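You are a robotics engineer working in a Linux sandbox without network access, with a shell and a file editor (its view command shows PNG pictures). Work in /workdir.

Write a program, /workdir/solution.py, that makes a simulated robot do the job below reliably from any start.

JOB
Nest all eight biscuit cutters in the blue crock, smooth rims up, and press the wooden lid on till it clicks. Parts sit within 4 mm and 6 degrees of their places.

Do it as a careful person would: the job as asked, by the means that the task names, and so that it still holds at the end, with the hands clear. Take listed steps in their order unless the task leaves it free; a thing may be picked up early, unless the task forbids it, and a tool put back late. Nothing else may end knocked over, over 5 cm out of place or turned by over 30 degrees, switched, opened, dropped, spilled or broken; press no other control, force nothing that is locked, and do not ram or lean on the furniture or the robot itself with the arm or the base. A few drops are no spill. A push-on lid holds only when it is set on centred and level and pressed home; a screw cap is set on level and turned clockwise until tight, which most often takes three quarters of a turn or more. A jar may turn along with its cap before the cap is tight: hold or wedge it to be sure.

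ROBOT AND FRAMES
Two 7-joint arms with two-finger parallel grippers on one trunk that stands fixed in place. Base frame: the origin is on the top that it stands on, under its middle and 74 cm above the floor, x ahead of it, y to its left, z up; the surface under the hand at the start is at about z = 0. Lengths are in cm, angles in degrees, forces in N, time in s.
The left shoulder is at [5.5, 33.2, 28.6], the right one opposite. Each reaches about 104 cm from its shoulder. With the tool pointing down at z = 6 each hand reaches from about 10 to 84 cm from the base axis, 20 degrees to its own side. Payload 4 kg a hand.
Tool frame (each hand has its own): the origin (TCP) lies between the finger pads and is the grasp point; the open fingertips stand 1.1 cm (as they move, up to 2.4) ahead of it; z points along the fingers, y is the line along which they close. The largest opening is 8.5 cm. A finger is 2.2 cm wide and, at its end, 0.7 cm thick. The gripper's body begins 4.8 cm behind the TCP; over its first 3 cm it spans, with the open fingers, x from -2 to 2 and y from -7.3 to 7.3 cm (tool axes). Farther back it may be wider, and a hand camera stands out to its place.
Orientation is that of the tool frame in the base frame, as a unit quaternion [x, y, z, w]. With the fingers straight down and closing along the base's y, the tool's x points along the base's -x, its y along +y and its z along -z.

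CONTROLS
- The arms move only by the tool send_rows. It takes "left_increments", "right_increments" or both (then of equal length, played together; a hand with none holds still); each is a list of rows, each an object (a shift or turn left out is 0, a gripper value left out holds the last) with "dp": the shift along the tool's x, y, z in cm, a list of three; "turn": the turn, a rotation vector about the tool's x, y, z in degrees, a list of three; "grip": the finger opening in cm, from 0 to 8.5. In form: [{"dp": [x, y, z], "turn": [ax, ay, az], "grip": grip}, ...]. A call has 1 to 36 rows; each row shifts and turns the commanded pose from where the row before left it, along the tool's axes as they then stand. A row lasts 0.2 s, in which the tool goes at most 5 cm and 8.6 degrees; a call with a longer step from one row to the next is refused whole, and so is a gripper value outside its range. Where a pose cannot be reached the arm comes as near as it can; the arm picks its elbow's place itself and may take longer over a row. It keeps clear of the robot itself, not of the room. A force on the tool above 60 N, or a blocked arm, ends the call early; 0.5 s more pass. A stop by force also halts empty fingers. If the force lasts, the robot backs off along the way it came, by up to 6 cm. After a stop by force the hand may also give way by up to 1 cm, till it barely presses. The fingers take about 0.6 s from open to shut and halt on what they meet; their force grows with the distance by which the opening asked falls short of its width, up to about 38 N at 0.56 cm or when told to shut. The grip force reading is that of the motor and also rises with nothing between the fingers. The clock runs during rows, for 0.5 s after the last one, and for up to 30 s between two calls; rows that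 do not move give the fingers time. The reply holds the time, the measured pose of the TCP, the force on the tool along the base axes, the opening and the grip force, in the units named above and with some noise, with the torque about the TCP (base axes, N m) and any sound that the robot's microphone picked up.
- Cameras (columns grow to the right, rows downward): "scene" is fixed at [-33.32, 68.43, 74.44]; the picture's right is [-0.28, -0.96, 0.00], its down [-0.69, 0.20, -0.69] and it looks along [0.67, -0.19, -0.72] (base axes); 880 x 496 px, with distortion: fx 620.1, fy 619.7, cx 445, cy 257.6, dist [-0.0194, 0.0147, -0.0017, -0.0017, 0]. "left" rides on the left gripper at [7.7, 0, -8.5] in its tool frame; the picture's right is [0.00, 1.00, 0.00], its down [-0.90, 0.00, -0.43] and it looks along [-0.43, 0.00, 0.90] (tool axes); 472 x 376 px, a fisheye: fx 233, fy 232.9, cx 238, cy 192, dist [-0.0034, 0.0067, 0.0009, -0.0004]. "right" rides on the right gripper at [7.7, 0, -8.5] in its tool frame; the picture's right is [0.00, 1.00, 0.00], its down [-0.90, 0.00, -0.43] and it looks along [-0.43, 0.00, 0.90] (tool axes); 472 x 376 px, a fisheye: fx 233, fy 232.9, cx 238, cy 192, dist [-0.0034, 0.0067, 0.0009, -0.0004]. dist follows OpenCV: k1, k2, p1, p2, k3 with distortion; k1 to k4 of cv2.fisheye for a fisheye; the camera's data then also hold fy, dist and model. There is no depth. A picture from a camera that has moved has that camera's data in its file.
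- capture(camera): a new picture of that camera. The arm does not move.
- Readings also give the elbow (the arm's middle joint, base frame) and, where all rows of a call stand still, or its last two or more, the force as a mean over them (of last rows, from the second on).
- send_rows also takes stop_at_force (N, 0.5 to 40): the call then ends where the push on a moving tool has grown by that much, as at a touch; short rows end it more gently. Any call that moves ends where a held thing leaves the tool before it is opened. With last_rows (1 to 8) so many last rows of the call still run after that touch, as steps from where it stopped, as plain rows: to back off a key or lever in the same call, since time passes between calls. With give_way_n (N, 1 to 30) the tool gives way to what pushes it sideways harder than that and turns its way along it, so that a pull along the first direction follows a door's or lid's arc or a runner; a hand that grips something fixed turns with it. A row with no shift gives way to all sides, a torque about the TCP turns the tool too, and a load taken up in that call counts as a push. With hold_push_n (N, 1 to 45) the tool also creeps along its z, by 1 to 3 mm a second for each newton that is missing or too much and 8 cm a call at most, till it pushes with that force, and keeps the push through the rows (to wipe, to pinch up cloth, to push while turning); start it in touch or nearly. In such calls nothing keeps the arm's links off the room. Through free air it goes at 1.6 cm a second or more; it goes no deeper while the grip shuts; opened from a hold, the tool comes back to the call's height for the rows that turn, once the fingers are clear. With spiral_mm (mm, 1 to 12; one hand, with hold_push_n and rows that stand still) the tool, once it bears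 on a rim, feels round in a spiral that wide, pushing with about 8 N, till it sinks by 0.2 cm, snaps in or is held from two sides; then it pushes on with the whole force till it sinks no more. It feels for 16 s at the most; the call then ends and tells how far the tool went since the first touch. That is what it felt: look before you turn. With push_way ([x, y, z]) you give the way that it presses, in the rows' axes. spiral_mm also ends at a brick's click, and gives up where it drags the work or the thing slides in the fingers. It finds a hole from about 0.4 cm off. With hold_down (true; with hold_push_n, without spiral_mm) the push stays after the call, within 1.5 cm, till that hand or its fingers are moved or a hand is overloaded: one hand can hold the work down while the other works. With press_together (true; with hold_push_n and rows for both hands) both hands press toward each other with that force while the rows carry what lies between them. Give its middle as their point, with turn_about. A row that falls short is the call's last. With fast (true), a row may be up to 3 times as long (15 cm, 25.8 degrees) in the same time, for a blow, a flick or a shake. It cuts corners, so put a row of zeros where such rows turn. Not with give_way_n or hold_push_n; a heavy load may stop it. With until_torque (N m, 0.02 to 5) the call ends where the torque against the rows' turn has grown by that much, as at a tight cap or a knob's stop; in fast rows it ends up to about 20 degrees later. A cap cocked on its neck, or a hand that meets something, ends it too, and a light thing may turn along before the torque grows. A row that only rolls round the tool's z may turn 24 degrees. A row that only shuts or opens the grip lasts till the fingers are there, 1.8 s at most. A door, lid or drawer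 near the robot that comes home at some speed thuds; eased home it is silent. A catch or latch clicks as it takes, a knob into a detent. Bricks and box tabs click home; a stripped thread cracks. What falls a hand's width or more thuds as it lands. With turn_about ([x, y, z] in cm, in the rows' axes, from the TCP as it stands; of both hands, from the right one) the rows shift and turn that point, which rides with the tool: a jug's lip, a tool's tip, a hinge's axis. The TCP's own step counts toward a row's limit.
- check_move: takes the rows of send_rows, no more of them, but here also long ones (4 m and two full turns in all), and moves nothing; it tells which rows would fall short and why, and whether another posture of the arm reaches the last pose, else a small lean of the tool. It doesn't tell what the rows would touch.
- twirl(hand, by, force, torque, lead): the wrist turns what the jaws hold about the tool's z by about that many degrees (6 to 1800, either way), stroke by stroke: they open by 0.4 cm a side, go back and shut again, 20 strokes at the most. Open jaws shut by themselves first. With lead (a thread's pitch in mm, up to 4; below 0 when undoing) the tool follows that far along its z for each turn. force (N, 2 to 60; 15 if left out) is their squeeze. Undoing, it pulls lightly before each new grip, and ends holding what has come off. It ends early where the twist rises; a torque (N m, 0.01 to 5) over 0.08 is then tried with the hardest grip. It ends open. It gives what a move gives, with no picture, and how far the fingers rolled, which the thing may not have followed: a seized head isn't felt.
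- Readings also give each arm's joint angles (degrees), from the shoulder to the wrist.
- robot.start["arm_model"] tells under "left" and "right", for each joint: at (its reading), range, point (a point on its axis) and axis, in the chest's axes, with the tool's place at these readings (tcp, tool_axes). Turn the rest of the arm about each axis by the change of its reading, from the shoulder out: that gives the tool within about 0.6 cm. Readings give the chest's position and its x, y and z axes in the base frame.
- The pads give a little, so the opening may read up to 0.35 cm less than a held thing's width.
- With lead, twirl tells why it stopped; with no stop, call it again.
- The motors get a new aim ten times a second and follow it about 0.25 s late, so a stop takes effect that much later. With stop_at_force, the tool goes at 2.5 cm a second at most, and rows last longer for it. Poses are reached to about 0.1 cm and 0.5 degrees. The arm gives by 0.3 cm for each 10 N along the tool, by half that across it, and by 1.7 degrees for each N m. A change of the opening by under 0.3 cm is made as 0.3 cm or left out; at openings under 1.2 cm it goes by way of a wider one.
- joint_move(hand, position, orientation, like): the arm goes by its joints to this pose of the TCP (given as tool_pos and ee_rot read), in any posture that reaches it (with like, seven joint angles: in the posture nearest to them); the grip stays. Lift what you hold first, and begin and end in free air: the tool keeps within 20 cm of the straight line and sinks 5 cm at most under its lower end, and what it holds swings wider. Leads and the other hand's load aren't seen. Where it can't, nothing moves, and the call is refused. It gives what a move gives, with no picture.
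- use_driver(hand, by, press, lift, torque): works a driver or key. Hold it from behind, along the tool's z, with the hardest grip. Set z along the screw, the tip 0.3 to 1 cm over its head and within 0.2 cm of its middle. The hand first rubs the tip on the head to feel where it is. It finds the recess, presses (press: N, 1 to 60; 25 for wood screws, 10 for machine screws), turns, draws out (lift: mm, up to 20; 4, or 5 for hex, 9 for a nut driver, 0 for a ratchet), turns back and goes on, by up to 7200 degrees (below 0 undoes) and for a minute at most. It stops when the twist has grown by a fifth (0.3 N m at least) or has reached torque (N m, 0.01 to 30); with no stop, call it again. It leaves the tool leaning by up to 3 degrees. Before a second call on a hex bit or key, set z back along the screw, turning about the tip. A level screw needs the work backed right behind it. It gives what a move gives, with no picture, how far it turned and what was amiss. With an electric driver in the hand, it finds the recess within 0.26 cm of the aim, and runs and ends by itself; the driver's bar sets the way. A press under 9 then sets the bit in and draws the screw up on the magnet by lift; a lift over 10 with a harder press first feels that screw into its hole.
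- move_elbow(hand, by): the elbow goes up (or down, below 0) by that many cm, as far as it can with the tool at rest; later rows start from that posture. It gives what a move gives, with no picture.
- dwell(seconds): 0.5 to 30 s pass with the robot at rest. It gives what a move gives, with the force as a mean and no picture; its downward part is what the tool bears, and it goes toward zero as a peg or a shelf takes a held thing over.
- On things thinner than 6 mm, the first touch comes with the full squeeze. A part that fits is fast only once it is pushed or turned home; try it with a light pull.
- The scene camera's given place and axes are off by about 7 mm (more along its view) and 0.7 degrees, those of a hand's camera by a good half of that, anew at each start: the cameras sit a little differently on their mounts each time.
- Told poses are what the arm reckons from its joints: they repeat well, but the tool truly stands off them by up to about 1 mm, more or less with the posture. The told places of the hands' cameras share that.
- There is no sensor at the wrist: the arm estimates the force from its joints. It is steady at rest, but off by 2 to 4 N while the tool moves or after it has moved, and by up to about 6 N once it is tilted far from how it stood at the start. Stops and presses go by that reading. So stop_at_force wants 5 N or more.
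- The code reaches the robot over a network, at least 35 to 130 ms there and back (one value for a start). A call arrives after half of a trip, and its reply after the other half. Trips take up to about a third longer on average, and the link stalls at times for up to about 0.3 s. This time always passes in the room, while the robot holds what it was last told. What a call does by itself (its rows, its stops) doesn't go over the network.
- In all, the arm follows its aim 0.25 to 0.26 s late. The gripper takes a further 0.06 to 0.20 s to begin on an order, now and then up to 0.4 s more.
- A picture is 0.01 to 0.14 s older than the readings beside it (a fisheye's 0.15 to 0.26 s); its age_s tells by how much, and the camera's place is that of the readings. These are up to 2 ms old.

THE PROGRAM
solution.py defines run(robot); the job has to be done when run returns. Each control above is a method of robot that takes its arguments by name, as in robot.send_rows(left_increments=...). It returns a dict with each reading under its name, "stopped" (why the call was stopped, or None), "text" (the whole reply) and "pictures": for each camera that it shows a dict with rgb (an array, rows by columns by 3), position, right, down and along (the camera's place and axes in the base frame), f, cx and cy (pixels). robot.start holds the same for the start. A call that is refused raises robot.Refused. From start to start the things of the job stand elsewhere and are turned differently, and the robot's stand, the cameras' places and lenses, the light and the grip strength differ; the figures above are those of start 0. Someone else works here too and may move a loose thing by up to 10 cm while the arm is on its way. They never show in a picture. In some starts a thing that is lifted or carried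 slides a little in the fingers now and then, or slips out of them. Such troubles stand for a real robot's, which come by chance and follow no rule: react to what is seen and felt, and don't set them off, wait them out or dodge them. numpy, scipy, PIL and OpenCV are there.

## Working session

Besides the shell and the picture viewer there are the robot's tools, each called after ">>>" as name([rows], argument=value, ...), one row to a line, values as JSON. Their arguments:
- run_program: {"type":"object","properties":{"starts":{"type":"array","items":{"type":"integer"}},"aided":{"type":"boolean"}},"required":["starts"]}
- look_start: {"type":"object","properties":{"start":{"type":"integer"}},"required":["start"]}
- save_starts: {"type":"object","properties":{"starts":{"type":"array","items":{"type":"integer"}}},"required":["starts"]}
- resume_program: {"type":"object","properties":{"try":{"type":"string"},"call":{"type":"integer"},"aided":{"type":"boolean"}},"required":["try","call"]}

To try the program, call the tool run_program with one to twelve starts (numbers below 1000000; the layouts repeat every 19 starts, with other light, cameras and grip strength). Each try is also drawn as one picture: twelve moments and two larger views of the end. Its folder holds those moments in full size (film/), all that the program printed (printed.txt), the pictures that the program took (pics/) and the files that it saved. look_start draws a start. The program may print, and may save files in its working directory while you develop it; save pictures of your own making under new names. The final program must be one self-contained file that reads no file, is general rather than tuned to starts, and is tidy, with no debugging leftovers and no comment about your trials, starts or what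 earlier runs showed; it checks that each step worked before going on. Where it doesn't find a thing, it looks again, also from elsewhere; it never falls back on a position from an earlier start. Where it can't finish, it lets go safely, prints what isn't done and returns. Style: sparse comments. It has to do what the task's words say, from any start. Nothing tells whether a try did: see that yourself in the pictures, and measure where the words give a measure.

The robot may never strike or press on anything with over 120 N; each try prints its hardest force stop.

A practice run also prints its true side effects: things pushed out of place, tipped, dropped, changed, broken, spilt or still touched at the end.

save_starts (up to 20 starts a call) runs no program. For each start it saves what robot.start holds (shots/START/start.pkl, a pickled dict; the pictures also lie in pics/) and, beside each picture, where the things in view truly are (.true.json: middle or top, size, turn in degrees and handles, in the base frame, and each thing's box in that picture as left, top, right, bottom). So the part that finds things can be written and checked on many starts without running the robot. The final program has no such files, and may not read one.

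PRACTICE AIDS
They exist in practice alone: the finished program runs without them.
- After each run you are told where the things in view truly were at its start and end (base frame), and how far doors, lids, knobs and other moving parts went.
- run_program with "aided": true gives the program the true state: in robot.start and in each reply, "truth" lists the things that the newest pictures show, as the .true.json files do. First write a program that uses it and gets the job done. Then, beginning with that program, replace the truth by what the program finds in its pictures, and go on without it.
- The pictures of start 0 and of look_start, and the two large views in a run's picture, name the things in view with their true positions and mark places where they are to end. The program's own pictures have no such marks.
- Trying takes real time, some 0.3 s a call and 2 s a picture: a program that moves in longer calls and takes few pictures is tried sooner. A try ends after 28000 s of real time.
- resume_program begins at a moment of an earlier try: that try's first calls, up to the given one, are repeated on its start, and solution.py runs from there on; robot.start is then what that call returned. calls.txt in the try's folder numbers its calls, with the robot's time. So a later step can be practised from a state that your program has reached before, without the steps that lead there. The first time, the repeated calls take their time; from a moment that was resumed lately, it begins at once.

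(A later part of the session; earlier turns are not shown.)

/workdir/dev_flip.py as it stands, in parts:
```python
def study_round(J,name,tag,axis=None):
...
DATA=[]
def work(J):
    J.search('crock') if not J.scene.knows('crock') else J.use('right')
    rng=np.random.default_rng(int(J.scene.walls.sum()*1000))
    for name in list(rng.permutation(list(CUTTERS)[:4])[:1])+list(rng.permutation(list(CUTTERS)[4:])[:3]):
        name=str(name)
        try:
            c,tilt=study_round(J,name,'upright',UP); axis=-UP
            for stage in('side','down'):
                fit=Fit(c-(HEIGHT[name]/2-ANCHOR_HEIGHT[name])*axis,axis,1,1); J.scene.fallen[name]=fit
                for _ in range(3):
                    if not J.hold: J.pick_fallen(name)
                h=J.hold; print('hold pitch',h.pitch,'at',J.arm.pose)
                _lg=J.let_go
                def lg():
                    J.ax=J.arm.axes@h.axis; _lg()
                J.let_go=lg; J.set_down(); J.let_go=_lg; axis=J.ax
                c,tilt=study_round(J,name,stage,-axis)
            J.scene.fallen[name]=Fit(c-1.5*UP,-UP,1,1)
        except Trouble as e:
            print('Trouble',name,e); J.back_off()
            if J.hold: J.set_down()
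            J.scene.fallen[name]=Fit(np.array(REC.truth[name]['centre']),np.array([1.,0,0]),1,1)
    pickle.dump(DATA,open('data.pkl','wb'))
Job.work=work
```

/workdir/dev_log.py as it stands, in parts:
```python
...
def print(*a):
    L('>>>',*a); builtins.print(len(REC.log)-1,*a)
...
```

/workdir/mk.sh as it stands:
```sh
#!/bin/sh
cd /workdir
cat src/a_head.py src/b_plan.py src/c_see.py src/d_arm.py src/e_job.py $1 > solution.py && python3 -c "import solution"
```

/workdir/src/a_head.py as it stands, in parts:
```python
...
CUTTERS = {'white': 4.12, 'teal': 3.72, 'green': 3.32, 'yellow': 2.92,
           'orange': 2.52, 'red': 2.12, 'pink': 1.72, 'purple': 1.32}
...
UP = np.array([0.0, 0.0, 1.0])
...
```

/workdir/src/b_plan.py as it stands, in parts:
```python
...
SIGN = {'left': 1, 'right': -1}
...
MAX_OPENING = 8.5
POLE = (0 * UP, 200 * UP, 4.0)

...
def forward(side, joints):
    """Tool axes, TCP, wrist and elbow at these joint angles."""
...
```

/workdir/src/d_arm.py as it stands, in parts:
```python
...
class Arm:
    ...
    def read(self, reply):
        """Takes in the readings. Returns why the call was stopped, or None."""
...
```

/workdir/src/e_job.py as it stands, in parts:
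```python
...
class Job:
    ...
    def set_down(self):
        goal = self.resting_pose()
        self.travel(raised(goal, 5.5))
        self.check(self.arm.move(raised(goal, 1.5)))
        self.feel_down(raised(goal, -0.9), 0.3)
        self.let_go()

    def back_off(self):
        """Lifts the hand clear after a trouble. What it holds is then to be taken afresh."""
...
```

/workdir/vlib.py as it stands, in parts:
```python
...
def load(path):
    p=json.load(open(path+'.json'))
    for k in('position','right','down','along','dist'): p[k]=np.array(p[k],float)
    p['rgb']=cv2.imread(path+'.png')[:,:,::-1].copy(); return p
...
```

View /tmp/a.png

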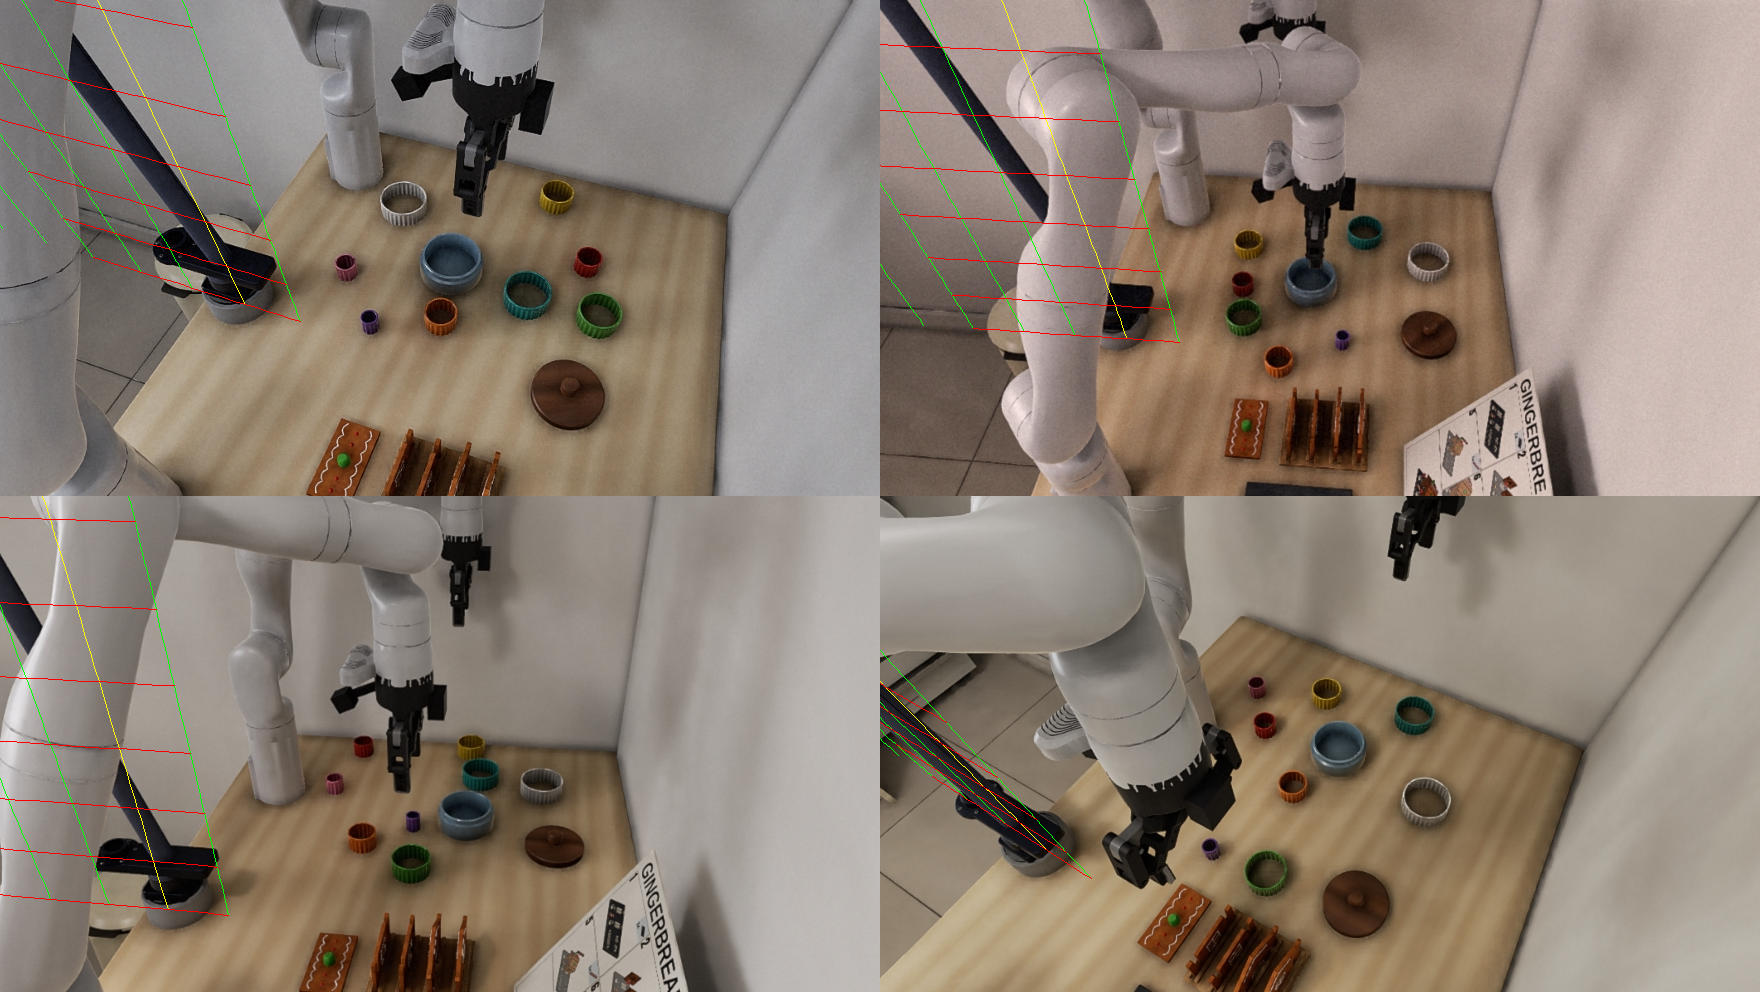

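```bash
cd /workdir && python3 - <<'E'
p='src/b_plan.py'; s=open(p).read()
s=s.replace("POLE = (0 * UP, 200 * UP, 4.0)","MAST = (np.array([0.0, 0, 8]), np.array([-20.0, 0, 92]), 4.0)").replace("[POLE, ","[MAST, ")
open(p,'w').write(s)
p='dev_flip.py'; s=open(p).read()
s=s.replace("c,tilt=study_round(J,name,'upright',UP); axis=-UP","c,tilt=study_round(J,name,'upright',UP); axis=-UP; sign=-1")
s=s.replace("""            print('Trouble',name,e); J.back_off()
            if J.hold: J.set_down()
""","""            print('Trouble',name,e); J.back_off()
            if J.hold: J.set_down()
            pickle.dump(DATA,open('data.pkl','wb'))
""")
s=s.replace("list(rng.permutation(list(CUTTERS)[:4])[:1])+list(rng.permutation(list(CUTTERS)[4:])[:3])","list(rng.permutation(list(CUTTERS)[4:])[:3])+list(rng.permutation(list(CUTTERS)[:4])[:2])")
open(p,'w').write(s)
E
cat dev_log.py dev_flip.py > /tmp/x.py; ./mk.sh /tmp/x.py
```

```text
(no output)
```

>>> run_program(starts=[4,6,9,11,12,16], aided=true)

```text
start 4: the program crashed; ended at 424 s after 191 calls; force stops 0; side effects: cutter white is still touched; picture: runs/014_start4/film.png
truly, at the start (base frame, cm): stoneware crock middle [36.2, 13.0, 2.2], turned -104.0 degrees; white biscuit cutter middle [49.3, 34.7, 1.6], turned -135.0 degrees; teal biscuit cutter middle [32.7, 29.3, 1.6], turned 35.0 degrees; green biscuit cutter middle [33.5, -0.9, 1.6], turned 130.0 degrees; yellow biscuit cutter middle [37.3, 40.3, 1.6], turned 166.0 degrees; orange biscuit cutter middle [19.5, 6.4, 1.6], turned -138.0 degrees; red biscuit cutter middle [43.2, 1.1, 1.6], turned -55.0 degrees; pink biscuit cutter middle [22.0, 26.9, 1.6], turned 52.0 degrees; purple biscuit cutter middle [14.4, 14.8, 1.6],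 turned 5.0 degrees; wooden lid middle [60.6, 3.3, 1.8], turned -139.0 degrees; gingerbread door gable middle [42.4, -18.8, 5.2], turned -90.0 degrees; gingerbread side wall middle [38.6, -18.8, 3.6], turned -90.0 degrees; gingerbread side wall middle [34.8, -18.8, 3.6], turned -90.0 degrees; gingerbread back gable middle [46.2, -18.8, 5.2], turned -90.0 degrees; wall biscuit holder middle [40.5, -18.8, 0.9], turned -90.0 degrees; gingerbread roof panel middle [27.0, -18.8, 1.1], turned 0.0 degrees
truly, at the end (base frame, cm): 
27 SAMPLE orange upright [19.5, 6.4, 1.6] 0
35 hold pitch 140.0 at [ 20.07   5.32   9.07 120.   -40.  ]
35 REFUSED joint_move set_down/travel/swing it found no way there; nothing moved
55 SAMPLE orange side [23.8, 5.7, 2.5] 90
63 hold pitch -50.137717782608135 at [ 22.07   6.12   9.37 164.83  40.  ]
83 SAMPLE orange down [47.9, 12.1, 1.6] 180
97 SAMPLE purple upright [14.4, 14.8, 1.6] 0
104 hold pitch 140.0 at [ 15.17  13.76   9.31 127.5  -40.  ]
125 SAMPLE purple side [14.4, 14.8, 1.6] 0
130 Trouble purple the fingers missed purple
147 SAMPLE pink upright [22.0, 26.9, 1.6] 0
155 hold pitch -140.0 at [ 20.92  26.08   9.25 217.5   40.  ]
157 Trouble pink the right arm fell short
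177 SAMPLE white upright [49.3, 34.7, 1.6] 0
184 hold pitch -140.0 at [ 48.7   34.6    8.36 187.5   40.  ]
187 Trouble white the right arm fell short
Traceback (most recent call last):
  File "solution.py", line 1284, in work
    J.let_go=lg; J.set_down(); J.let_go=_lg; axis=J.ax
                 ~~~~~~~~~~^^
  File "solution.py", line 1129, in set_down
    self.check(self.arm.move(raised(goal, 1.5)))
    ~~~~~~~~~~^^^^^^^^^^^^^^^^^^^^^^^^^^^^^^^^^^
  File "solution.py", line 761, in check
    raise Trouble(stopped)
<run_path>.Trouble: the right arm fell short

During handling of the above exception, another exception occurred:

Traceback (most recent call last):
  File "solution.py", line 1255, in run
    JOB=Job(REC); JOB.work()
                  ~~~~~~~~^^
  File "solution.py", line 1289, in work
    if J.hold: J.set_down()
               ~~~~~~~~~~^^
  File "solution.py", line 1129, in set_down
    self.check(self.arm.move(raised(goal, 1.5)))
    ~~~~~~~~~~^^^^^^^^^^^^^^^^^^^^^^^^^^^^^^^^^^
  File "solution.py", line 761, in check
    raise Trouble(stopped)
<run_path>.Trouble: the right arm fell short

start 6: the program ran to its end; ended at 636 s after 277 calls; force stops 0; side effects: none; picture: runs/014_start6/film.png
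truly, at the start (base frame, cm): stoneware crock middle [39.0, 21.0, 2.2], turned 76.0 degrees; white biscuit cutter middle [58.4, 23.1, 1.6], turned 30.0 degrees; teal biscuit cutter middle [37.7, 39.1, 1.6], turned -94.0 degrees; green biscuit cutter middle [40.1, -3.4, 1.6], turned -92.0 degrees; yellow biscuit cutter middle [17.2, 37.8, 1.6], turned 100.0 degrees; orange biscuit cutter middle [27.1, 3.5, 1.6], turned 44.0 degrees; red biscuit cutter middle [26.1, 18.6, 1.6], turned 177.0 degrees; pink biscuit cutter middle [25.3, 31.3, 1.6], turned 95.0 degrees; purple biscuit cutter middle [19.6, 1.9, 1.6], turned -133.0 degrees; wooden lid middle [55.8, -1.5, 1.8], turned 130.0 degrees; gingerbread door gable middle [42.4, -18.8, 5.2], turned -90.0 degrees; gingerbread side wall middle [38.6, -18.8, 3.6], turned -90.0 degrees; gingerbread side wall middle [34.8, -18.8, 3.6], turned -90.0 degrees; gingerbread back gable middle [46.2, -18.8, 5.2], turned -90.0 degrees; wall biscuit holder middle [40.5, -18.8, 0.9], turned -90.0 degrees; gingerbread roof panel middle [27.0, -18.8, 1.1], turned 0.0 degrees
truly, at the end (base frame, cm): 
28 SAMPLE pink upright [25.3, 31.3, 1.6] 0
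35 hold pitch -140.0 at [ 25.8   30.12   9.25 292.5   40.  ]
55 SAMPLE pink side [36.1, 9.0, 1.7] 90
62 hold pitch -50.05181103423281 at [ 34.49   9.91   8.75 150.09  40.  ]
82 SAMPLE pink down [36.2, 11.9, 1.6] 180
96 SAMPLE orange upright [27.1, 3.5, 1.6] 0
103 hold pitch 140.0 at [ 27.56   2.39   9.07 112.5  -40.  ]
123 SAMPLE orange side [29.4, 9.0, 2.5] 90
130 hold pitch 49.841598299502984 at [ 31.14   9.02   9.37 180.05 -40.  ]
149 SAMPLE orange down [45.0, 12.0, 1.6] 180
163 SAMPLE purple upright [26.0, -2.0, 1.3] 90
168 Trouble purple the fingers missed purple
184 SAMPLE white upright [58.4, 23.1, 1.6] 0
191 hold pitch -140.0 at [ 57.87  23.21   8.36 165.    40.  ]
211 SAMPLE white side [58.4, 23.1, 1.6] 0
227 Trouble white the fingers met something on the way to white
243 SAMPLE teal upright [37.7, 39.1, 1.6] 0
250 hold pitch 140.0 at [ 38.14  38.52   8.59 127.5  -40.  ]
270 SAMPLE teal side [37.7, 39.1, 1.6] 0
275 Trouble teal the fingers missed teal

start 9: the program ran to its end; ended at 831 s after 370 calls; force stops 0; side effects: none; picture: runs/014_start9/film.png
truly, at the start (base frame, cm): stoneware crock middle [35.4, 12.9, 2.2], turned 167.0 degrees; white biscuit cutter middle [56.3, 21.5, 1.6], turned -68.0 degrees; teal biscuit cutter middle [19.9, 17.6, 1.6], turned -62.0 degrees; green biscuit cutter middle [43.2, 25.0, 1.6], turned 4.0 degrees; yellow biscuit cutter middle [31.5, 35.8, 1.6], turned 59.0 degrees; orange biscuit cutter middle [37.5, -0.7, 1.6], turned 107.0 degrees; red biscuit cutter middle [32.9, 24.0, 1.6], turned -158.0 degrees; pink biscuit cutter middle [19.1, 5.5, 1.6], turned 62.0 degrees; purple biscuit cutter middle [23.2, 33.3, 1.6], turned 57.0 degrees; wooden lid middle [55.3, 5.4, 1.8], turned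 61.0 degrees; gingerbread door gable middle [42.4, -18.8, 5.2], turned -90.0 degrees; gingerbread side wall middle [38.6, -18.8, 3.6], turned -90.0 degrees; gingerbread side wall middle [34.8, -18.8, 3.6], turned -90.0 degrees; gingerbread back gable middle [46.2, -18.8, 5.2], turned -90.0 degrees; wall biscuit holder middle [40.5, -18.8, 0.9], turned -90.0 degrees; gingerbread roof panel middle [27.0, -18.8, 1.1], turned 0.0 degrees
truly, at the end (base frame, cm): stoneware crock middle [35.4, 12.9, 2.2], turned 167.0 degrees; white biscuit cutter middle [57.0, 21.0, 1.6], turned 136.0 degrees; teal biscuit cutter middle [19.9, 17.6, 1.6], turned -62.0 degrees; green biscuit cutter middle [42.2, 26.6, 1.6], turned -35.0 degrees; yellow biscuit cutter middle [31.5, 35.8, 1.6], turned 59.0 degrees; orange biscuit cutter middle [39.4, 2.5, 1.6], turned 175.0 degrees; red biscuit cutter middle [32.9, 24.0, 1.6], turned -158.0 degrees; pink biscuit cutter middle [30.0, 3.0, 1.6], turned 75.0 degrees; purple biscuit cutter middle [18.0, 6.0, 1.6], turned 180.0 degrees; wooden lid middle [55.3, 5.4, 1.8], turned 61.0 degrees
27 SAMPLE pink upright [19.1, 5.5, 1.6] 0
35 hold pitch 140.0 at [ 19.9    4.51   9.25 127.5  -40.  ]
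55 SAMPLE pink side [29.7, 2.9, 1.7] 90
62 hold pitch 50.01390566888713 at [ 31.2    1.75   8.75 142.74 -40.  ]
82 SAMPLE pink down [30.0, 3.0, 1.6] 180
96 SAMPLE orange upright [37.5, -0.7, 1.6] 0
103 hold pitch 140.0 at [ 38.49  -1.27   9.07 150.   -40.  ]
123 SAMPLE orange side [42.6, 2.0, 2.5] 90
131 hold pitch -50.1135666415402 at [ 41.75   3.51   9.37 119.78  40.  ]
151 SAMPLE orange down [39.4, 2.5, 1.6] 180
165 SAMPLE purple upright [23.2, 33.3, 1.6] 0
173 hold pitch -140.0 at [ 22.36  32.24   9.31 232.5   40.  ]
193 SAMPLE purple side [21.2, 5.9, 1.3] 90
200 hold pitch 49.561461899053256 at [ 19.64   7.05   8.41 322.79 -40.  ]
220 SAMPLE purple down [18.0, 6.0, 1.6] 180
234 SAMPLE white upright [56.3, 21.5, 1.6] 0
242 hold pitch 140.0 at [ 55.76  21.32   8.36 375.   -40.  ]
262 SAMPLE white side [48.0, 14.5, 4.1] 90
281 hold pitch -49.89126789121284 at [47.89 15.66 10.26 97.54 40.  ]
301 SAMPLE white down [57.0, 21.0, 1.6] 180
315 SAMPLE green upright [43.2, 25.0, 1.6] 0
322 hold pitch 140.0 at [ 44.04  25.36   8.78 202.5  -40.  ]
341 SAMPLE green side [44.9, 21.3, 3.3] 90
350 hold pitch -50.07857568765133 at [ 43.63  20.54   9.88 209.87  40.  ]
370 SAMPLE green down [42.2, 26.6, 1.6] 180

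start 11: the program crashed; ended at 742 s after 322 calls; force stops 0; side effects: cutter white is still touched; picture: runs/014_start11/film.png
truly, at the start (base frame, cm): stoneware crock middle [36.2, 13.7, 2.2], turned -91.0 degrees; white biscuit cutter middle [51.8, 29.3, 1.6], turned -80.0 degrees; teal biscuit cutter middle [36.0, 33.5, 1.6], turned -123.0 degrees; green biscuit cutter middle [17.8, 5.0, 1.6], turned -116.0 degrees; yellow biscuit cutter middle [15.9, 29.1, 1.6], turned 43.0 degrees; orange biscuit cutter middle [29.8, -5.0, 1.6], turned -91.0 degrees; red biscuit cutter middle [26.3, 38.9, 1.6], turned 120.0 degrees; pink biscuit cutter middle [21.9, 18.6, 1.6], turned 130.0 degrees; purple biscuit cutter middle [44.8, 20.8, 1.6], turned 62.0 degrees; wooden lid middle [54.5, 9.0, 1.8], turned 111.0 degrees; gingerbread door gable middle [42.4, -18.8, 5.2], turned -90.0 degrees; gingerbread side wall middle [38.6, -18.8, 3.6], turned -90.0 degrees; gingerbread side wall middle [34.8, -18.8, 3.6], turned -90.0 degrees; gingerbread back gable middle [46.2, -18.8, 5.2], turned -90.0 degrees; wall biscuit holder middle [40.5, -18.8, 0.9], turned -90.0 degrees; gingerbread roof panel middle [27.0, -18.8, 1.1], turned 0.0 degrees
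truly, at the end (base frame, cm): stoneware crock middle [36.2, 13.7, 2.2], turned -91.0 degrees; white biscuit cutter middle [46.2, 38.5, 7.1], turned -68.0 degrees; teal biscuit cutter middle [33.0, -6.0, 1.6], turned -110.0 degrees; green biscuit cutter middle [17.8, 5.0, 1.6], turned -116.0 degrees; yellow biscuit cutter middle [15.9, 29.1, 1.6], turned 43.0 degrees; orange biscuit cutter middle [33.1, 3.0, 1.6], turned 150.0 degrees; red biscuit cutter middle [26.3, 38.9, 1.6], turned 120.0 degrees; pink biscuit cutter middle [42.1, 6.0, 1.6], turned 106.0 degrees; purple biscuit cutter middle [39.1, 0.0, 1.6], turned -120.0 degrees; wooden lid middle [54.5, 9.0, 1.8], turned 111.0 degrees; gingerbread side wall middle [34.8, -18.8, 3.6], turned -90.0 degrees; gingerbread door gable middle [42.4, -18.8, 5.2], turned -90.0 degrees; gingerbread side wall middle [38.6, -18.8, 3.6], turned -90.0 degrees; gingerbread back gable middle [46.2, -18.8, 5.2], turned -90.0 degrees; gingerbread roof panel middle [27.0, -18.8, 1.1], turned 0.0 degrees; wall biscuit holder middle [40.5, -18.8, 0.9], turned -90.0 degrees
22.58  17.46   9.25 300.    40.  ]
121 SAMPLE pink side [45.2, 3.1, 1.7] 90
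128 hold pitch -50.10228279775909 at [ 44.09   4.59   8.75 127.24  40.  ]
148 SAMPLE pink down [42.1, 6.0, 1.6] 180
162 SAMPLE purple upright [44.8, 20.8, 1.6] 0
170 hold pitch -140.0 at [ 45.92  19.97   9.31 322.5   40.  ]
190 SAMPLE purple side [41.9, -3.6, 1.3] 90
197 hold pitch 50.138484523010085 at [ 43.75  -4.12   8.41 165.09 -40.  ]
216 SAMPLE purple down [39.1, 0.0, 1.6] 180
230 SAMPLE teal upright [36.0, 33.5, 1.6] 0
237 hold pitch -140.0 at [ 36.21  32.73   8.59 285.    40.  ]
257 SAMPLE teal side [42.3, 24.3, 3.7] 90
276 hold pitch 50.21315668250344 at [ 43.44  23.65  10.09 150.25 -40.  ]
297 SAMPLE teal down [33.0, -6.0, 1.6] 180
311 SAMPLE white upright [51.8, 29.3, 1.6] 0
318 hold pitch 140.0 at [ 51.42  28.93   8.36  45.   -40.  ]
319 Trouble white stopped (left hand): the arm was blocked (upper arm on something outside); the commanded pose is now the measured one
Traceback (most recent call last):
  File "solution.py", line 1284, in work
    J.let_go=lg; J.set_down(); J.let_go=_lg; axis=J.ax
                 ~~~~~~~~~~^^
  File "solution.py", line 1128, in set_down
    self.travel(raised(goal, 5.5))
    ~~~~~~~~~~~^^^^^^^^^^^^^^^^^^^
  File "solution.py", line 768, in travel
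    self.check(arm.swing(pose))
    ~~~~~~~~~~^^^^^^^^^^^^^^^^^
  File "solution.py", line 761, in check
    raise Trouble(stopped)
<run_path>.Trouble: stopped (left hand): the arm was blocked (upper arm on something outside); the commanded pose is now the measured one

During handling of the above exception, another exception occurred:

Traceback (most recent call last):
  File "solution.py", line 1255, in run
    JOB=Job(REC); JOB.work()
                  ~~~~~~~~^^
  File "solution.py", line 1289, in work
    if J.hold: J.set_down()
               ~~~~~~~~~~^^
  File "solution.py", line 1128, in set_down
    self.travel(raised(goal, 5.5))
    ~~~~~~~~~~~^^^^^^^^^^^^^^^^^^^
  File "solution.py", line 768, in travel
    self.check(arm.swing(pose))
    ~~~~~~~~~~^^^^^^^^^^^^^^^^^
  File "solution.py", line 761, in check
    raise Trouble(stopped)
<run_path>.Trouble: stopped (left hand): the arm was blocked (upper arm on something outside); the commanded pose is now the measured one

start 12: the program crashed; ended at 470 s after 207 calls; force stops 0; side effects: cutter white is still touched; picture: runs/014_start12/film.png
truly, at the start (base frame, cm): stoneware crock middle [42.1, 14.5, 2.2], turned 171.0 degrees; white biscuit cutter middle [59.4, 31.2, 1.6], turned -6.0 degrees; teal biscuit cutter middle [36.8, 37.1, 1.6], turned 147.0 degrees; green biscuit cutter middle [22.8, 2.1, 1.6], turned 31.0 degrees; yellow biscuit cutter middle [24.8, 38.3, 1.6], turned 49.0 degrees; orange biscuit cutter middle [36.4, -4.9, 1.6], turned -113.0 degrees; red biscuit cutter middle [44.5, 26.3, 1.6], turned 37.0 degrees; pink biscuit cutter middle [14.4, 16.3, 1.6], turned 175.0 degrees; purple biscuit cutter middle [20.8, 21.6, 1.6], turned 38.0 degrees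; wooden lid middle [51.9, -0.6, 1.8], turned -166.0 degrees; gingerbread door gable middle [42.4, -18.8, 5.2], turned -90.0 degrees; gingerbread side wall middle [38.6, -18.8, 3.6], turned -90.0 degrees; gingerbread side wall middle [34.8, -18.8, 3.6], turned -90.0 degrees; gingerbread back gable middle [46.2, -18.8, 5.2], turned -90.0 degrees; wall biscuit holder middle [40.5, -18.8, 0.9], turned -90.0 degrees; gingerbread roof panel middle [27.0, -18.8, 1.1], turned 0.0 degrees
truly, at the end (base frame, cm): 
h -50.17807729563136 at [ 40.09   1.43   9.37 337.39  40.  ]
82 SAMPLE orange down [35.9, 6.0, 1.6] 180
96 SAMPLE purple upright [20.8, 21.6, 1.6] 0
103 hold pitch -140.0 at [ 21.74  20.63   9.31 315.    40.  ]
124 SAMPLE purple side [20.8, 21.6, 1.6] 0
129 Trouble purple the fingers missed purple
146 SAMPLE pink upright [14.4, 16.3, 1.6] 0
153 hold pitch -140.0 at [ 15.2   15.24   9.25 307.5   40.  ]
173 SAMPLE pink side [14.4, 16.3, 1.6] 0
178 Trouble pink the fingers missed pink
192 SAMPLE white upright [59.4, 31.2, 1.6] 0
200 hold pitch 140.0 at [ 59.28  30.64   8.36  90.   -40.  ]
200 REFUSED joint_move set_down/travel/swing it found no way there; nothing moved
200 REFUSED joint_move set_down/travel/swing it found no way there; nothing moved
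200 Trouble white no clear way for the right arm
201 REFUSED joint_move set_down/travel/swing it found no way there; nothing moved
201 REFUSED joint_move set_down/travel/swing it found no way there; nothing moved
201 REFUSED joint_move set_down/travel/swing it found no way there; nothing moved
Traceback (most recent call last):
  File "solution.py", line 1284, in work
    J.let_go=lg; J.set_down(); J.let_go=_lg; axis=J.ax
                 ~~~~~~~~~~^^
  File "solution.py", line 1128, in set_down
    self.travel(raised(goal, 5.5))
    ~~~~~~~~~~~^^^^^^^^^^^^^^^^^^^
  File "solution.py", line 767, in travel
    for pose in self.room().route(arm.side, arm.joints, arm.pose, goal, self.balls(arm), stride):
                ~~~~~~~~~~~~~~~~~^^^^^^^^^^^^^^^^^^^^^^^^^^^^^^^^^^^^^^^^^^^^^^^^^^^^^^^^^^^^^^^
  File "solution.py", line 246, in route
    raise Trouble(f'no clear way for the {side} arm')
<run_path>.Trouble: no clear way for the right arm

During handling of the above exception, another exception occurred:

Traceback (most recent call last):
  File "solution.py", line 1255, in run
    JOB=Job(REC); JOB.work()
                  ~~~~~~~~^^
  File "solution.py", line 1289, in work
    if J.hold: J.set_down()
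               ~~~~~~~~~~^^
  File "solution.py", line 1128, in set_down
    self.travel(raised(goal, 5.5))
    ~~~~~~~~~~~^^^^^^^^^^^^^^^^^^^
  File "solution.py", line 771, in travel
    raise Trouble(f'the {arm.side} arm refuses to go there')
<run_path>.Trouble: the right arm refuses to go there

start 16: the program crashed; ended at 460 s after 202 calls; force stops 0; side effects: cutter white is still touched; picture: runs/014_start16/film.png
truly, at the start (base frame, cm): stoneware crock middle [33.6, 16.8, 2.2], turned -92.0 degrees; white biscuit cutter middle [48.8, 21.9, 1.6], turned 4.0 degrees; teal biscuit cutter middle [16.6, 29.8, 1.6], turned 173.0 degrees; green biscuit cutter middle [28.9, 2.9, 1.6], turned 103.0 degrees; yellow biscuit cutter middle [34.0, 37.5, 1.6], turned 108.0 degrees; orange biscuit cutter middle [33.5, 28.6, 1.6], turned -159.0 degrees; red biscuit cutter middle [17.4, 10.7, 1.6], turned 60.0 degrees; pink biscuit cutter middle [42.2, 7.1, 1.6], turned -163.0 degrees; purple biscuit cutter middle [22.6, -4.8, 1.6], turned 176.0 degrees; wooden lid middle [54.7, -1.0, 1.8], turned -55.0 degrees; gingerbread door gable middle [42.4, -18.8, 5.2], turned -90.0 degrees; gingerbread side wall middle [38.6, -18.8, 3.6], turned -90.0 degrees; gingerbread side wall middle [34.8, -18.8, 3.6], turned -90.0 degrees; gingerbread back gable middle [46.2, -18.8, 5.2], turned -90.0 degrees; wall biscuit holder middle [40.5, -18.8, 0.9], turned -90.0 degrees; gingerbread roof panel middle [27.0, -18.8, 1.1], turned 0.0 degrees
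truly, at the end (base frame, cm): stoneware crock middle [33.6, 16.8, 2.2], turned -92.0 degrees; white biscuit cutter middle [48.0, 18.0, 4.1], turned -134.0 degrees; teal biscuit cutter middle [16.6, 29.8, 1.6], turned 173.0 degrees; green biscuit cutter middle [28.9, 2.9, 1.6], turned 103.0 degrees; yellow biscuit cutter middle [34.0, 37.5, 1.6], turned 108.0 degrees; orange biscuit cutter middle [39.1, 0.0, 1.6], turned 38.0 degrees; red biscuit cutter middle [17.4, 10.7, 1.6], turned 60.0 degrees; pink biscuit cutter middle [39.0, 9.1, 1.6], turned 29.0 degrees; purple biscuit cutter middle [17.6, -4.4, 1.6], turned -170.0 degrees; wooden lid middle [54.7, -1.0, 1.8], turned -55.0 degrees; gingerbread back gable middle [46.2, -18.8, 5.2], turned -90.0 degrees; gingerbread door gable middle [42.4, -18.8, 5.2], turned -90.0 degrees; wall biscuit holder middle [40.5, -18.8, 0.9], turned -90.0 degrees; gingerbread side wall middle [38.6, -18.8, 3.6], turned -90.0 degrees; gingerbread side wall middle [34.8, -18.8, 3.6], turned -90.0 degrees; gingerbread roof panel middle [27.0, -18.8, 1.1], turned 0.0 degrees
27 SAMPLE pink upright [42.2, 7.1, 1.6] 0
34 hold pitch -140.0 at [ 42.36   5.81   9.25 277.5   40.  ]
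53 SAMPLE pink side [39.4, 6.1, 1.7] 90
60 hold pitch -49.68507737931165 at [ 38.45   7.7    8.76 120.18  40.  ]
80 SAMPLE pink down [39.0, 9.1, 1.6] 180
94 SAMPLE orange upright [33.5, 28.6, 1.6] 0
101 hold pitch -140.0 at [ 33.83  27.5    9.07 285.    40.  ]
121 SAMPLE orange side [45.1, 6.3, 2.5] 90
129 hold pitch -50.13131260620208 at [ 46.75   5.82   9.37 344.94  40.  ]
149 SAMPLE orange down [39.1, 0.0, 1.6] 180
163 SAMPLE purple upright [22.6, -4.8, 1.6] 0
170 hold pitch -140.0 at [ 21.53  -4.03   9.31 142.5   40.  ]
171 Trouble purple purple slipped out of the fingers
187 SAMPLE white upright [48.8, 21.9, 1.6] 0
195 hold pitch -140.0 at [ 48.83  21.32   8.36 270.    40.  ]
195 REFUSED joint_move set_down/travel/swing it found no way there; nothing moved
196 REFUSED joint_move set_down/travel/swing it found no way there; nothing moved
Traceback (most recent call last):
  File "solution.py", line 1255, in run
    JOB=Job(REC); JOB.work()
                  ~~~~~~~~^^
  File "solution.py", line 1284, in work
    J.let_go=lg; J.set_down(); J.let_go=_lg; axis=J.ax
                 ~~~~~~~~~~^^
  File "solution.py", line 1131, in set_down
    self.let_go()
    ~~~~~~~~~~~^^
  File "solution.py", line 1283, in lg
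    J.ax=J.arm.axes@h.axis; _lg()
                            ~~~^^
  File "solution.py", line 1283, in lg
    J.ax=J.arm.axes@h.axis; _lg()
                            ~~~^^
  File "solution.py", line 1283, in lg
    J.ax=J.arm.axes@h.axis; _lg()
                            ~~~^^
  File "solution.py", line 660, in axis
    return tool_axes(np.array([0, 0, 0, 0, self.pitch]))[2]
           ~~~~~~~~~^^^^^^^^^^^^^^^^^^^^^^^^^^^^^^^^^^^^
  File "solution.py", line 71, in tool_axes
    return np.stack([np.stack([-cp * cy, -cp * sy, sp], -1), np.stack([-sy, cy, 0 * cy], -1),
                     ~~~~~~~~^^^^^^^^^^^^^^^^^^^^^^^^^^^^^^
RecursionError: maximum recursion depth exceeded
```

```bash
cd /workdir && f(){ grep -v "^      " runs/$1/dev.txt | awk -v a=$2 -v b=$3 '($1+0>=a && $1+0<=b)' | cut -c1-215; echo; }; f 014_start4 154 160; f 014_start4 183 191; f 014_start11 312 322; f 014_start12 196 207;  f 014_start16 168 172; f 014_start16 193 202; python3 ev.py 014_start6 | cut -c1-200; grep "see" runs/014_start11/dev.txt | tail -1 | cut -c1-100
```

```text
154  328.0 r pick_fallen/lift/move        [20.89 26.03  6.78] ph 40 [  92   47    2  102   82   30 -128] w 3.46 F [-0.3, 1.5, -2.4]    
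155  329.4 r pick_fallen/lift/move        [20.89 26.05  9.23] ph 40 [  91   44    0  102   78   32 -122] w 3.46 F [0.1, -1.3, -2.2]    
156  341.2 r set_down/travel/swing        [27.9  11.67  8.53] ph -50 [ 92  46   0 113  78  51  27] w 3.46 F [-1.6, -0.7, -1.7]    
157  342.6 r set_down/move                [28.06 12.1   5.56] ph -51 [ 93  51   1 112  82  51  20] w 3.46 F [0.5, -0.9, 18.4]    
158  344.8 r back_off/move                [28.02 11.85 10.01] ph -50 [ 91  44  -1 112  76  53  32] w 3.46 F [-0.8, -1.1, -3.0]    
159  346.4 r set_down/travel/swing        [27.94 14.45  8.52] ph -50 [ 91  46   0 113  86  48  28] w 3.46 F [0.3, -0.4, -2.2]    
160  347.8 r set_down/move                [28.01 14.68  4.94] ph -50 [ 91  51   0 113  90  48  21] w 3.46 F [0.1, 0.9, 5.0]    

183  404.4 r pick_fallen/lift/move        [48.68 34.59  5.87] ph 40 [ 70  72   0  41  44  56 -85] w 8.21 F [0.3, -0.7, -1.2]    
184  405.8 r pick_fallen/lift/move        [48.66 34.57  8.33] ph 40 [ 70  70   0  41  43  57 -83] w 8.21 F [0.2, 0.0, -1.6]    
185  408.6 r set_down/travel/swing        [35.19 31.49 13.57] ph 40 [ 79  49   2  77  51  40 -90] w 8.21 F [0.1, -0.9, -2.7]    
186  418.5 r set_down/travel/swing        [31.71 12.03 10.26] ph -50 [ 87  46  -1 106  71  55  35] w 8.21 F [0.7, 0.1, -1.2]    
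187  419.8 r set_down/move                [32.24 12.07  7.36] ph -51 [ 87  50   0 106  74  54  30] w 8.21 F [4.1, -2.8, 21.3]    
188  421.6 r back_off/move                [31.86 11.98  9.96] ph -50 [ 86  46  -1 106  71  55  35] w 8.21 F [-0.9, -0.5, -1.8]    
189  422.8 r set_down/travel/swing        [31.73 11.97 10.24] ph -50 [ 87  46   0 106  70  54  36] w 8.21 F [-3.0, 0.1, -3.0]    
190  424.2 r set_down/move                [32.21 12.09  7.38] ph -51 [ 88  50   1 106  73  53  30] w 8.21 F [3.3, -3.3, 19.8]    

312  717.3 l pick_fallen/grip             [51.63 28.49 12.18] ph -10 [   1   30    2  106  -15   41 -108] w 8.32 F [-1.1, -0.4, -0.2]    
313  724.9 l pick_fallen/travel/swing     [51.4  28.9   7.39] ph -40 [ 29  40  -1 123  83  40  28] w 8.32 F [-2.0, 1.7, 0.9]    
314  726.3 l pick_fallen/close_in/feel_down/move [51.4  28.89  6.79] ph -40 [ 29  40  -1 123  85  39  26] w 8.32 F [-1.0, 2.4, 0.2]    
315  728.9 l pick_fallen/close_in/feel_down/move [51.47 29.01  2.86] ph -40 [ 30  47   0 123  92  38  16] w 8.32 F [-0.2, 1.8, 1.7]    
316  730.4 l pick_fallen/close_in/grip    [51.48 29.    2.89] ph -40 [ 30  47   0 123  92  39  16] w 8.19 F [-0.7, 2.1, 6.4]    
317  731.9 l pick_fallen/lift/move        [51.46 28.96  5.86] ph -40 [ 29  42  -1 123  86  39  24] w 8.19 F [-1.1, 2.1, 0.4] | white [-0.06 -0.    0.01] t0   
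318  733.3 l pick_fallen/lift/move        [51.46 28.98  8.34] ph -40 [ 29  38  -2 123  82  40  30] w 8.19 F [-0.8, 1.0, 0.8] | white [-0.06 -0.01 -0.02] t0   
319  738.7 l set_down/travel/swing        [46.32 39.32  7.42] ph -5 [-18  33 -16 115  24  33 111] w 8.19 F [-3.1, 1.2, -0.2] | white [ 0.   -0.03  0.02] t35  stopped (left hand): the arm was blocked (upper arm on so
320  740.0 l back_off/move                [46.38 38.89  8.46] ph -5 [-19  31 -18 115  23  34 112] w 8.19 F [-0.6, -2.1, 1.0] | white [-0.04 -0.03  0.06] t35  stopped in row 4 (left hand): the arm was blocked (upper 
321  741.7 l set_down/travel/swing        [46.34 38.87  8.42] ph -5 [-19  31 -18 115  23  33 113] w 8.19 F [-1.9, -0.7, 1.0] | white [-0.09 -0.05  0.02] t35  stopped (left hand): the arm was blocked (upper arm on so

196  455.3 r pick_fallen/close_in/feel_down/move [59.52 30.65  6.79] ph -40 [  39   71    0   40  -41   49 -107] w 8.5 F [0.0, -0.8, 1.4]    
197  458.6 r pick_fallen/close_in/feel_down/move [59.22 30.65  2.88] ph -40 [  39   74   -2   41  -42   46 -104] w 8.5 F [0.5, -1.7, 1.1]    
198  460.1 r pick_fallen/close_in/grip    [59.23 30.65  2.92] ph -40 [  39   74   -2   41  -42   46 -104] w 8.19 F [0.4, -2.0, 1.2]    
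199  461.6 r pick_fallen/lift/move        [59.21 30.63  5.91] ph -40 [  39   72   -1   41  -42   47 -106] w 8.19 F [1.0, -1.5, -1.3]    
200  463.2 r pick_fallen/lift/move        [59.27 30.7   8.54] ph -40 [  39   70    0   41  -41   50 -108] w 8.19 F [0.8, -1.1, -2.0]    
201  467.6 r back_off/move                [59.21 30.68 10.88] ph -40 [  39   68    0   40  -40   51 -109] w 8.19 F [0.8, -1.8, -1.4]    cpu 2.7

168  384.5 r pick_fallen/close_in/grip    [21.6  -4.01  3.79] ph 40 [  92   47    3  114   38   52 -160] w 2.64 F [-2.1, 0.6, 1.4]    
169  385.9 r pick_fallen/lift/move        [21.56 -4.    6.83] ph 40 [  92   43    2  114   36   56 -157] w 2.64 F [-2.0, 0.9, -1.8] | purple [0.01 0.   0.06] t0   
170  387.2 r pick_fallen/lift/move        [21.57 -4.03  9.32] ph 40 [  91   40    2  114   35   59 -155] w 2.64 F [-0.3, 1.9, -0.6] | purple [-0.   -0.01  0.03] t0   
171  393.7 r set_down/travel/swing        [17.54 -4.03  6.01] ph 1 [  68   27    0  130    1   23 -102] w 0.0 F [-2.7, 1.5, -0.3] | purple [0.64 0.27 1.92] t0  stopped (right hand): the held thing left the tool; the
172  395.1 r back_off/grip                [17.53 -4.03  6.  ] ph 1 [  68   27    0  130    2   23 -102] w 0.8 F [-2.6, 1.5, -0.3]    

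193  440.8 r pick_fallen/close_in/grip    [48.82 21.28  2.89] ph 40 [ 38  58  -2  84 -70  31 112] w 8.24 F [-2.7, 1.3, -0.2]    
194  442.3 r pick_fallen/lift/move        [48.77 21.29  5.85] ph 40 [ 39  54   0  84 -67  33 108] w 8.24 F [-1.6, 0.2, -1.5] | white [ 0.02  0.03 -0.04] t0   
195  443.7 r pick_fallen/lift/move        [48.77 21.31  8.37] ph 40 [ 39  52   1  84 -65  35 104] w 8.24 F [-1.2, 0.3, -2.2] | white [-0.01 -0.07 -0.03] t0   
196  447.9 r set_down/travel/swing        [55.1  13.65  8.32] ph 10 [ 41  57   2  56 -10  60  52] w 8.24 F [-2.4, 2.4, -0.2] | white [0.07 0.   0.01] t30   
197  451.3 r set_down/travel/swing        [55.03 12.18 11.89] ph 3 [43 56  1 51 -1 70  3] w 8.24 F [-1.3, 0.8, -1.8] | white [-0.01 -0.04 -0.02] t37   
198  456.7 r set_down/travel/swing        [48.91 17.07 10.27] ph -50 [ 29  70  -1  43 -47  86 -62] w 8.19 F [-0.9, 0.3, -1.7] | white [-0.04 -0.02 -0.02] t90   
199  458.1 r set_down/move                [48.9  17.1   6.21] ph -50 [ 29  74  -1  43 -47  84 -60] w 8.19 F [-2.1, 1.0, 1.1] | white [ 0.01 -0.01 -0.02] t90   
200  460.4 r set_down/feel_down/move      [48.89 17.09  4.7 ] ph -50 [ 29  75  -1  43 -47  83 -59] w 8.19 F [-1.2, 1.0, 1.3] | white [ 0.   -0.02 -0.02] t90  stopped in row 9 (right hand): the force on the tool chan

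== runs/014_start6 278
  slide 36 joint_move:set_down/travel/swing pink [ 0.1   0.06 -0.02] tilt 90 w 3.44
  slide 63 joint_move:set_down/travel/swing pink [ 0.04 -0.09  0.05] tilt 161 w 3.36
  slide 64 joint_move:set_down/travel/swing pink [ 0.04  0.1  -0.01] tilt 180 w 3.36
  moved 97 98 joint_move:pick_fallen/travel/swing purple [19.6  1.9  1.6] [25.1 -1.8  1.6] tilt 0 tcp [27.51  2.46  8.15]
  slide 104 joint_move:set_down/travel/swing orange [-0.01  0.04  0.02] tilt 27 w 5.04
  slide 105 joint_move:set_down/travel/swing orange [-0.19 -0.04  0.03] tilt 80 w 5.04
  moved 104 105 joint_move:set_down/travel/swing purple [25.1 -1.8  1.6] [26.  -2.   1.3] tilt 90 tcp [28.08  8.99  9.16]
  slide 131 joint_move:set_down/travel/swing orange [-0.03 -0.01 -0.05] tilt 180 w 5.04
      see 311 [-0.02 -0.25  0.44 -0.13  0.25 -0.32] [74.65 46.4 ] lid[0.07 0.07]
```

View /workdir/runs/014_start11/film.png

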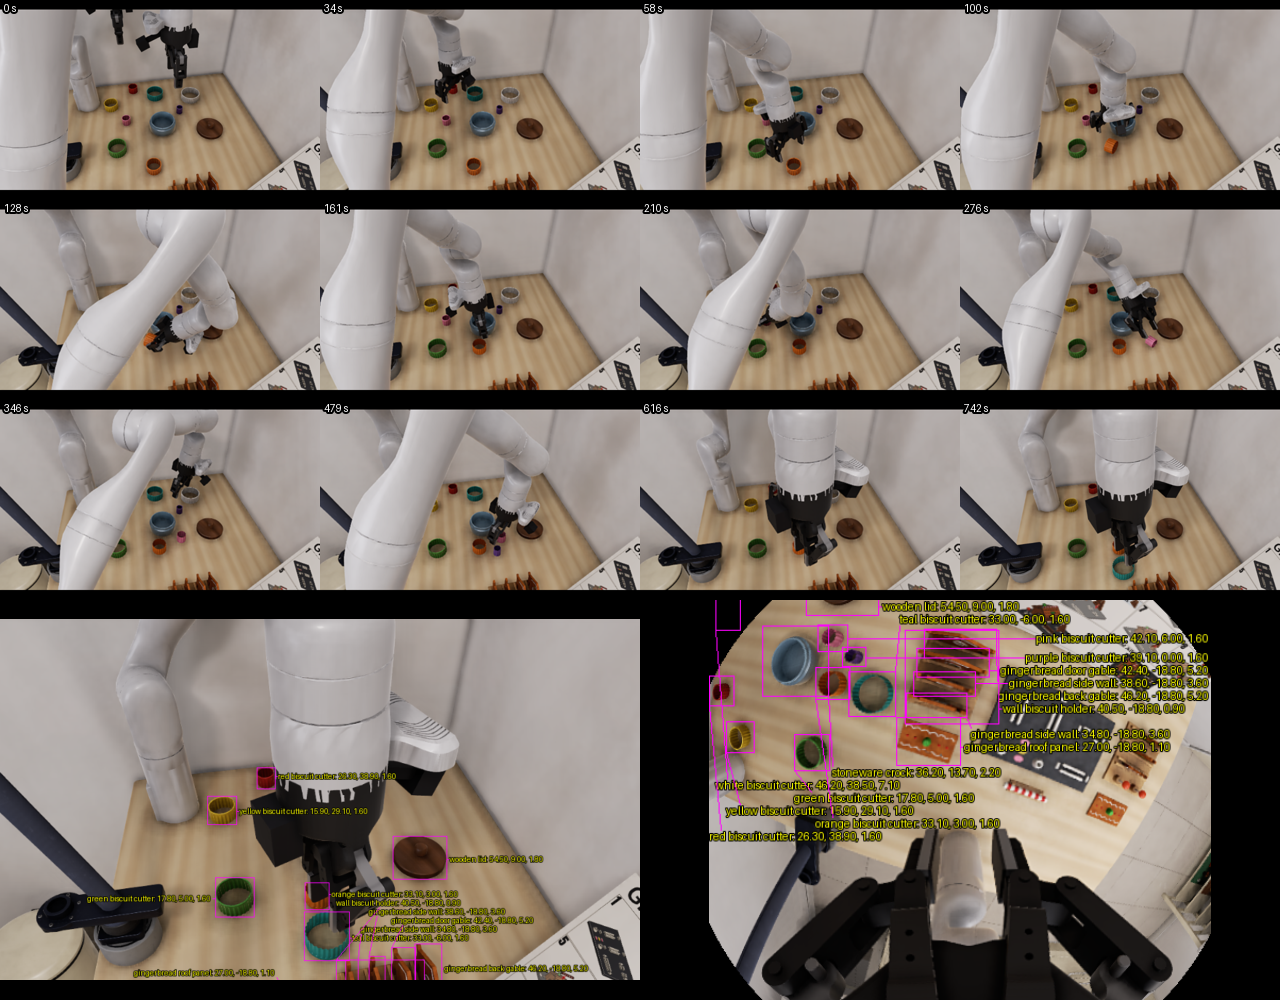

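```bash
cd /workdir && cat > t23.py <<'E'
from tl import *
import glob
log=pickle.load(open('runs/014_start11/log.pkl','rb'))
S=lambda s:np.array([SIGN[s],1]*3+[SIGN[s]])
n,k,r=log[319]; print(k); q0=np.array(log[318][2]['left_joint angles']); q1=np.array(k['like']); print(q0,'\n',q1,'\n',r['left_joint angles'],r['left_elbow'],r['clock']-log[318][2]['clock'])
ax,t,w,e=forward('left',np.linspace(q0,q1,11)); print(t.T); print(e.T)
# all joint moves: end posture against like, duration against the largest joint change
rows=[]
for f in sorted(glob.glob('runs/0*/log.pkl')):
    if f<'runs/007': continue
    log=pickle.load(open(f,'rb')); last=log[0][2]; lc=0
    for i,(n,k,r) in enumerate(log):
        if n.startswith('joint_move') and not r['stopped']:
            s=k['hand']; a=np.array(last[s+'_joint angles']); b=np.array(r[s+'_joint angles'])
            ax,t,w,e=forward(s,np.linspace(a,b,15)*S(s)); sink=min(t[0,2],t[-1,2])-t[:,2].min()
            rows.append((abs(b-k['like']).max(),abs(b-a).max(),r['clock']-last['clock'],sink,f[5:16],i,k['like'][5],b[2]))
        if 'clock' in r: last=r
print(len(rows))
for x in sorted(rows,key=lambda x:-x[0])[:14]: print(np.round(x[:4],1),x[4:6],np.round(x[6:],0))
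print()
for x in sorted(rows,key=lambda x:-x[3])[:10]: print(np.round(x[:4],1),x[4:6])
E
python3 t23.py
```

```text
{'hand': 'left', 'position': [46.1181248782306, 24.645549699434056, 10.051187549806173], 'orientation': [-0.23456971600980445, 0.875426098065593, -0.10938165494661499, -0.4082178936767348], 'like': [-3.319030821907208, 59.8328782386403, 0.0, 69.20938131733206, -20.289697533114943, 97.28082158639334, 159.4158835853213]}
[ 28.6  38.1  -1.8 122.7  81.7  40.   30.2] 
 [ -3.32  59.83   0.    69.21 -20.29  97.28 159.42] 
 [-17.8, 32.7, -16.3, 115.0, 24.1, 32.8, 110.7] [27.3, 40.4, 64.11] 5.400000000000091
[[51.49 51.81 50.8  48.88 46.55 44.33 42.66 41.91 42.25 43.7  46.12]
 [29.04 33.16 36.51 38.69 39.49 38.87 37.   34.19 30.88 27.54 24.65]
 [ 8.36  8.64  8.56  8.15  7.53  6.88  6.4   6.3   6.79  8.01 10.05]]
[[29.38 31.1  32.76 34.35 35.85 37.25 38.53 39.69 40.7  41.57 42.27]
 [21.62 22.41 23.37 24.5  25.78 27.22 28.8  30.51 32.34 34.28 36.31]
 [61.73 60.72 59.67 58.57 57.42 56.24 55.01 53.75 52.45 51.12 49.76]]
1151
[ 18.8 120.9   6.8   0. ] ('008_start32', 46) [44. 19.]
[  7.1 121.1   7.5   0. ] ('008_start32', 49) [56.  7.]
[  6.8 120.6   7.2   0. ] ('008_start32', 52) [44. -7.]
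[  6.7 101.2   6.1   0. ] ('009_start45', 2) [101.  -6.]
[  6.7 118.9   7.4   0. ] ('008_start19', 7) [56. -7.]
[  5.8 161.1   8.9   0. ] ('009_start47', 3) [106.   5.]
[  5.3 120.1   7.3   0. ] ('008_start19', 10) [44. -5.]
[ 4.8 83.3  5.1  0. ] ('009_start47', 2) [105.  -3.]
[  4.6 121.3   8.3   2.1] ('014_start9/', 202) [89. -5.]
[ 4.5 99.4  6.3  0.2] ('014_start9/', 91) [35. -4.]
[ 4.4 50.1  3.7  2.1] ('012_start3/', 45) [91. -4.]
[ 4.4 38.   2.7  0. ] ('014_start16', 152) [51. -4.]
[  4.1 118.4   6.9   0. ] ('012_start3/', 31) [88. -4.]
[  4.1 275.4  14.5   6.6] ('012_start3/', 240) [55. -4.]

[  4.1 275.4  14.5   6.6] ('012_start3/', 240)
[  0.6 171.4  10.    6.2] ('014_start12', 186)
[ 0.5 75.3  5.2  4.2] ('014_start12', 190)
[  0.6 100.1   7.9   3.6] ('014_start12', 63)
[ 1.8 53.5  3.7  3.6] ('014_start9/', 167)
[ 0.7 86.6  6.5  3.6] ('014_start6/', 63)
[ 0.8 96.7  7.5  3.3] ('012_start3/', 222)
[  0.4 102.1   7.2   3.3] ('014_start9/', 37)
[  1.6 107.9   6.8   3.2] ('014_start9/', 64)
[ 1.6 49.3  3.3  3.1] ('014_start11', 239)
```

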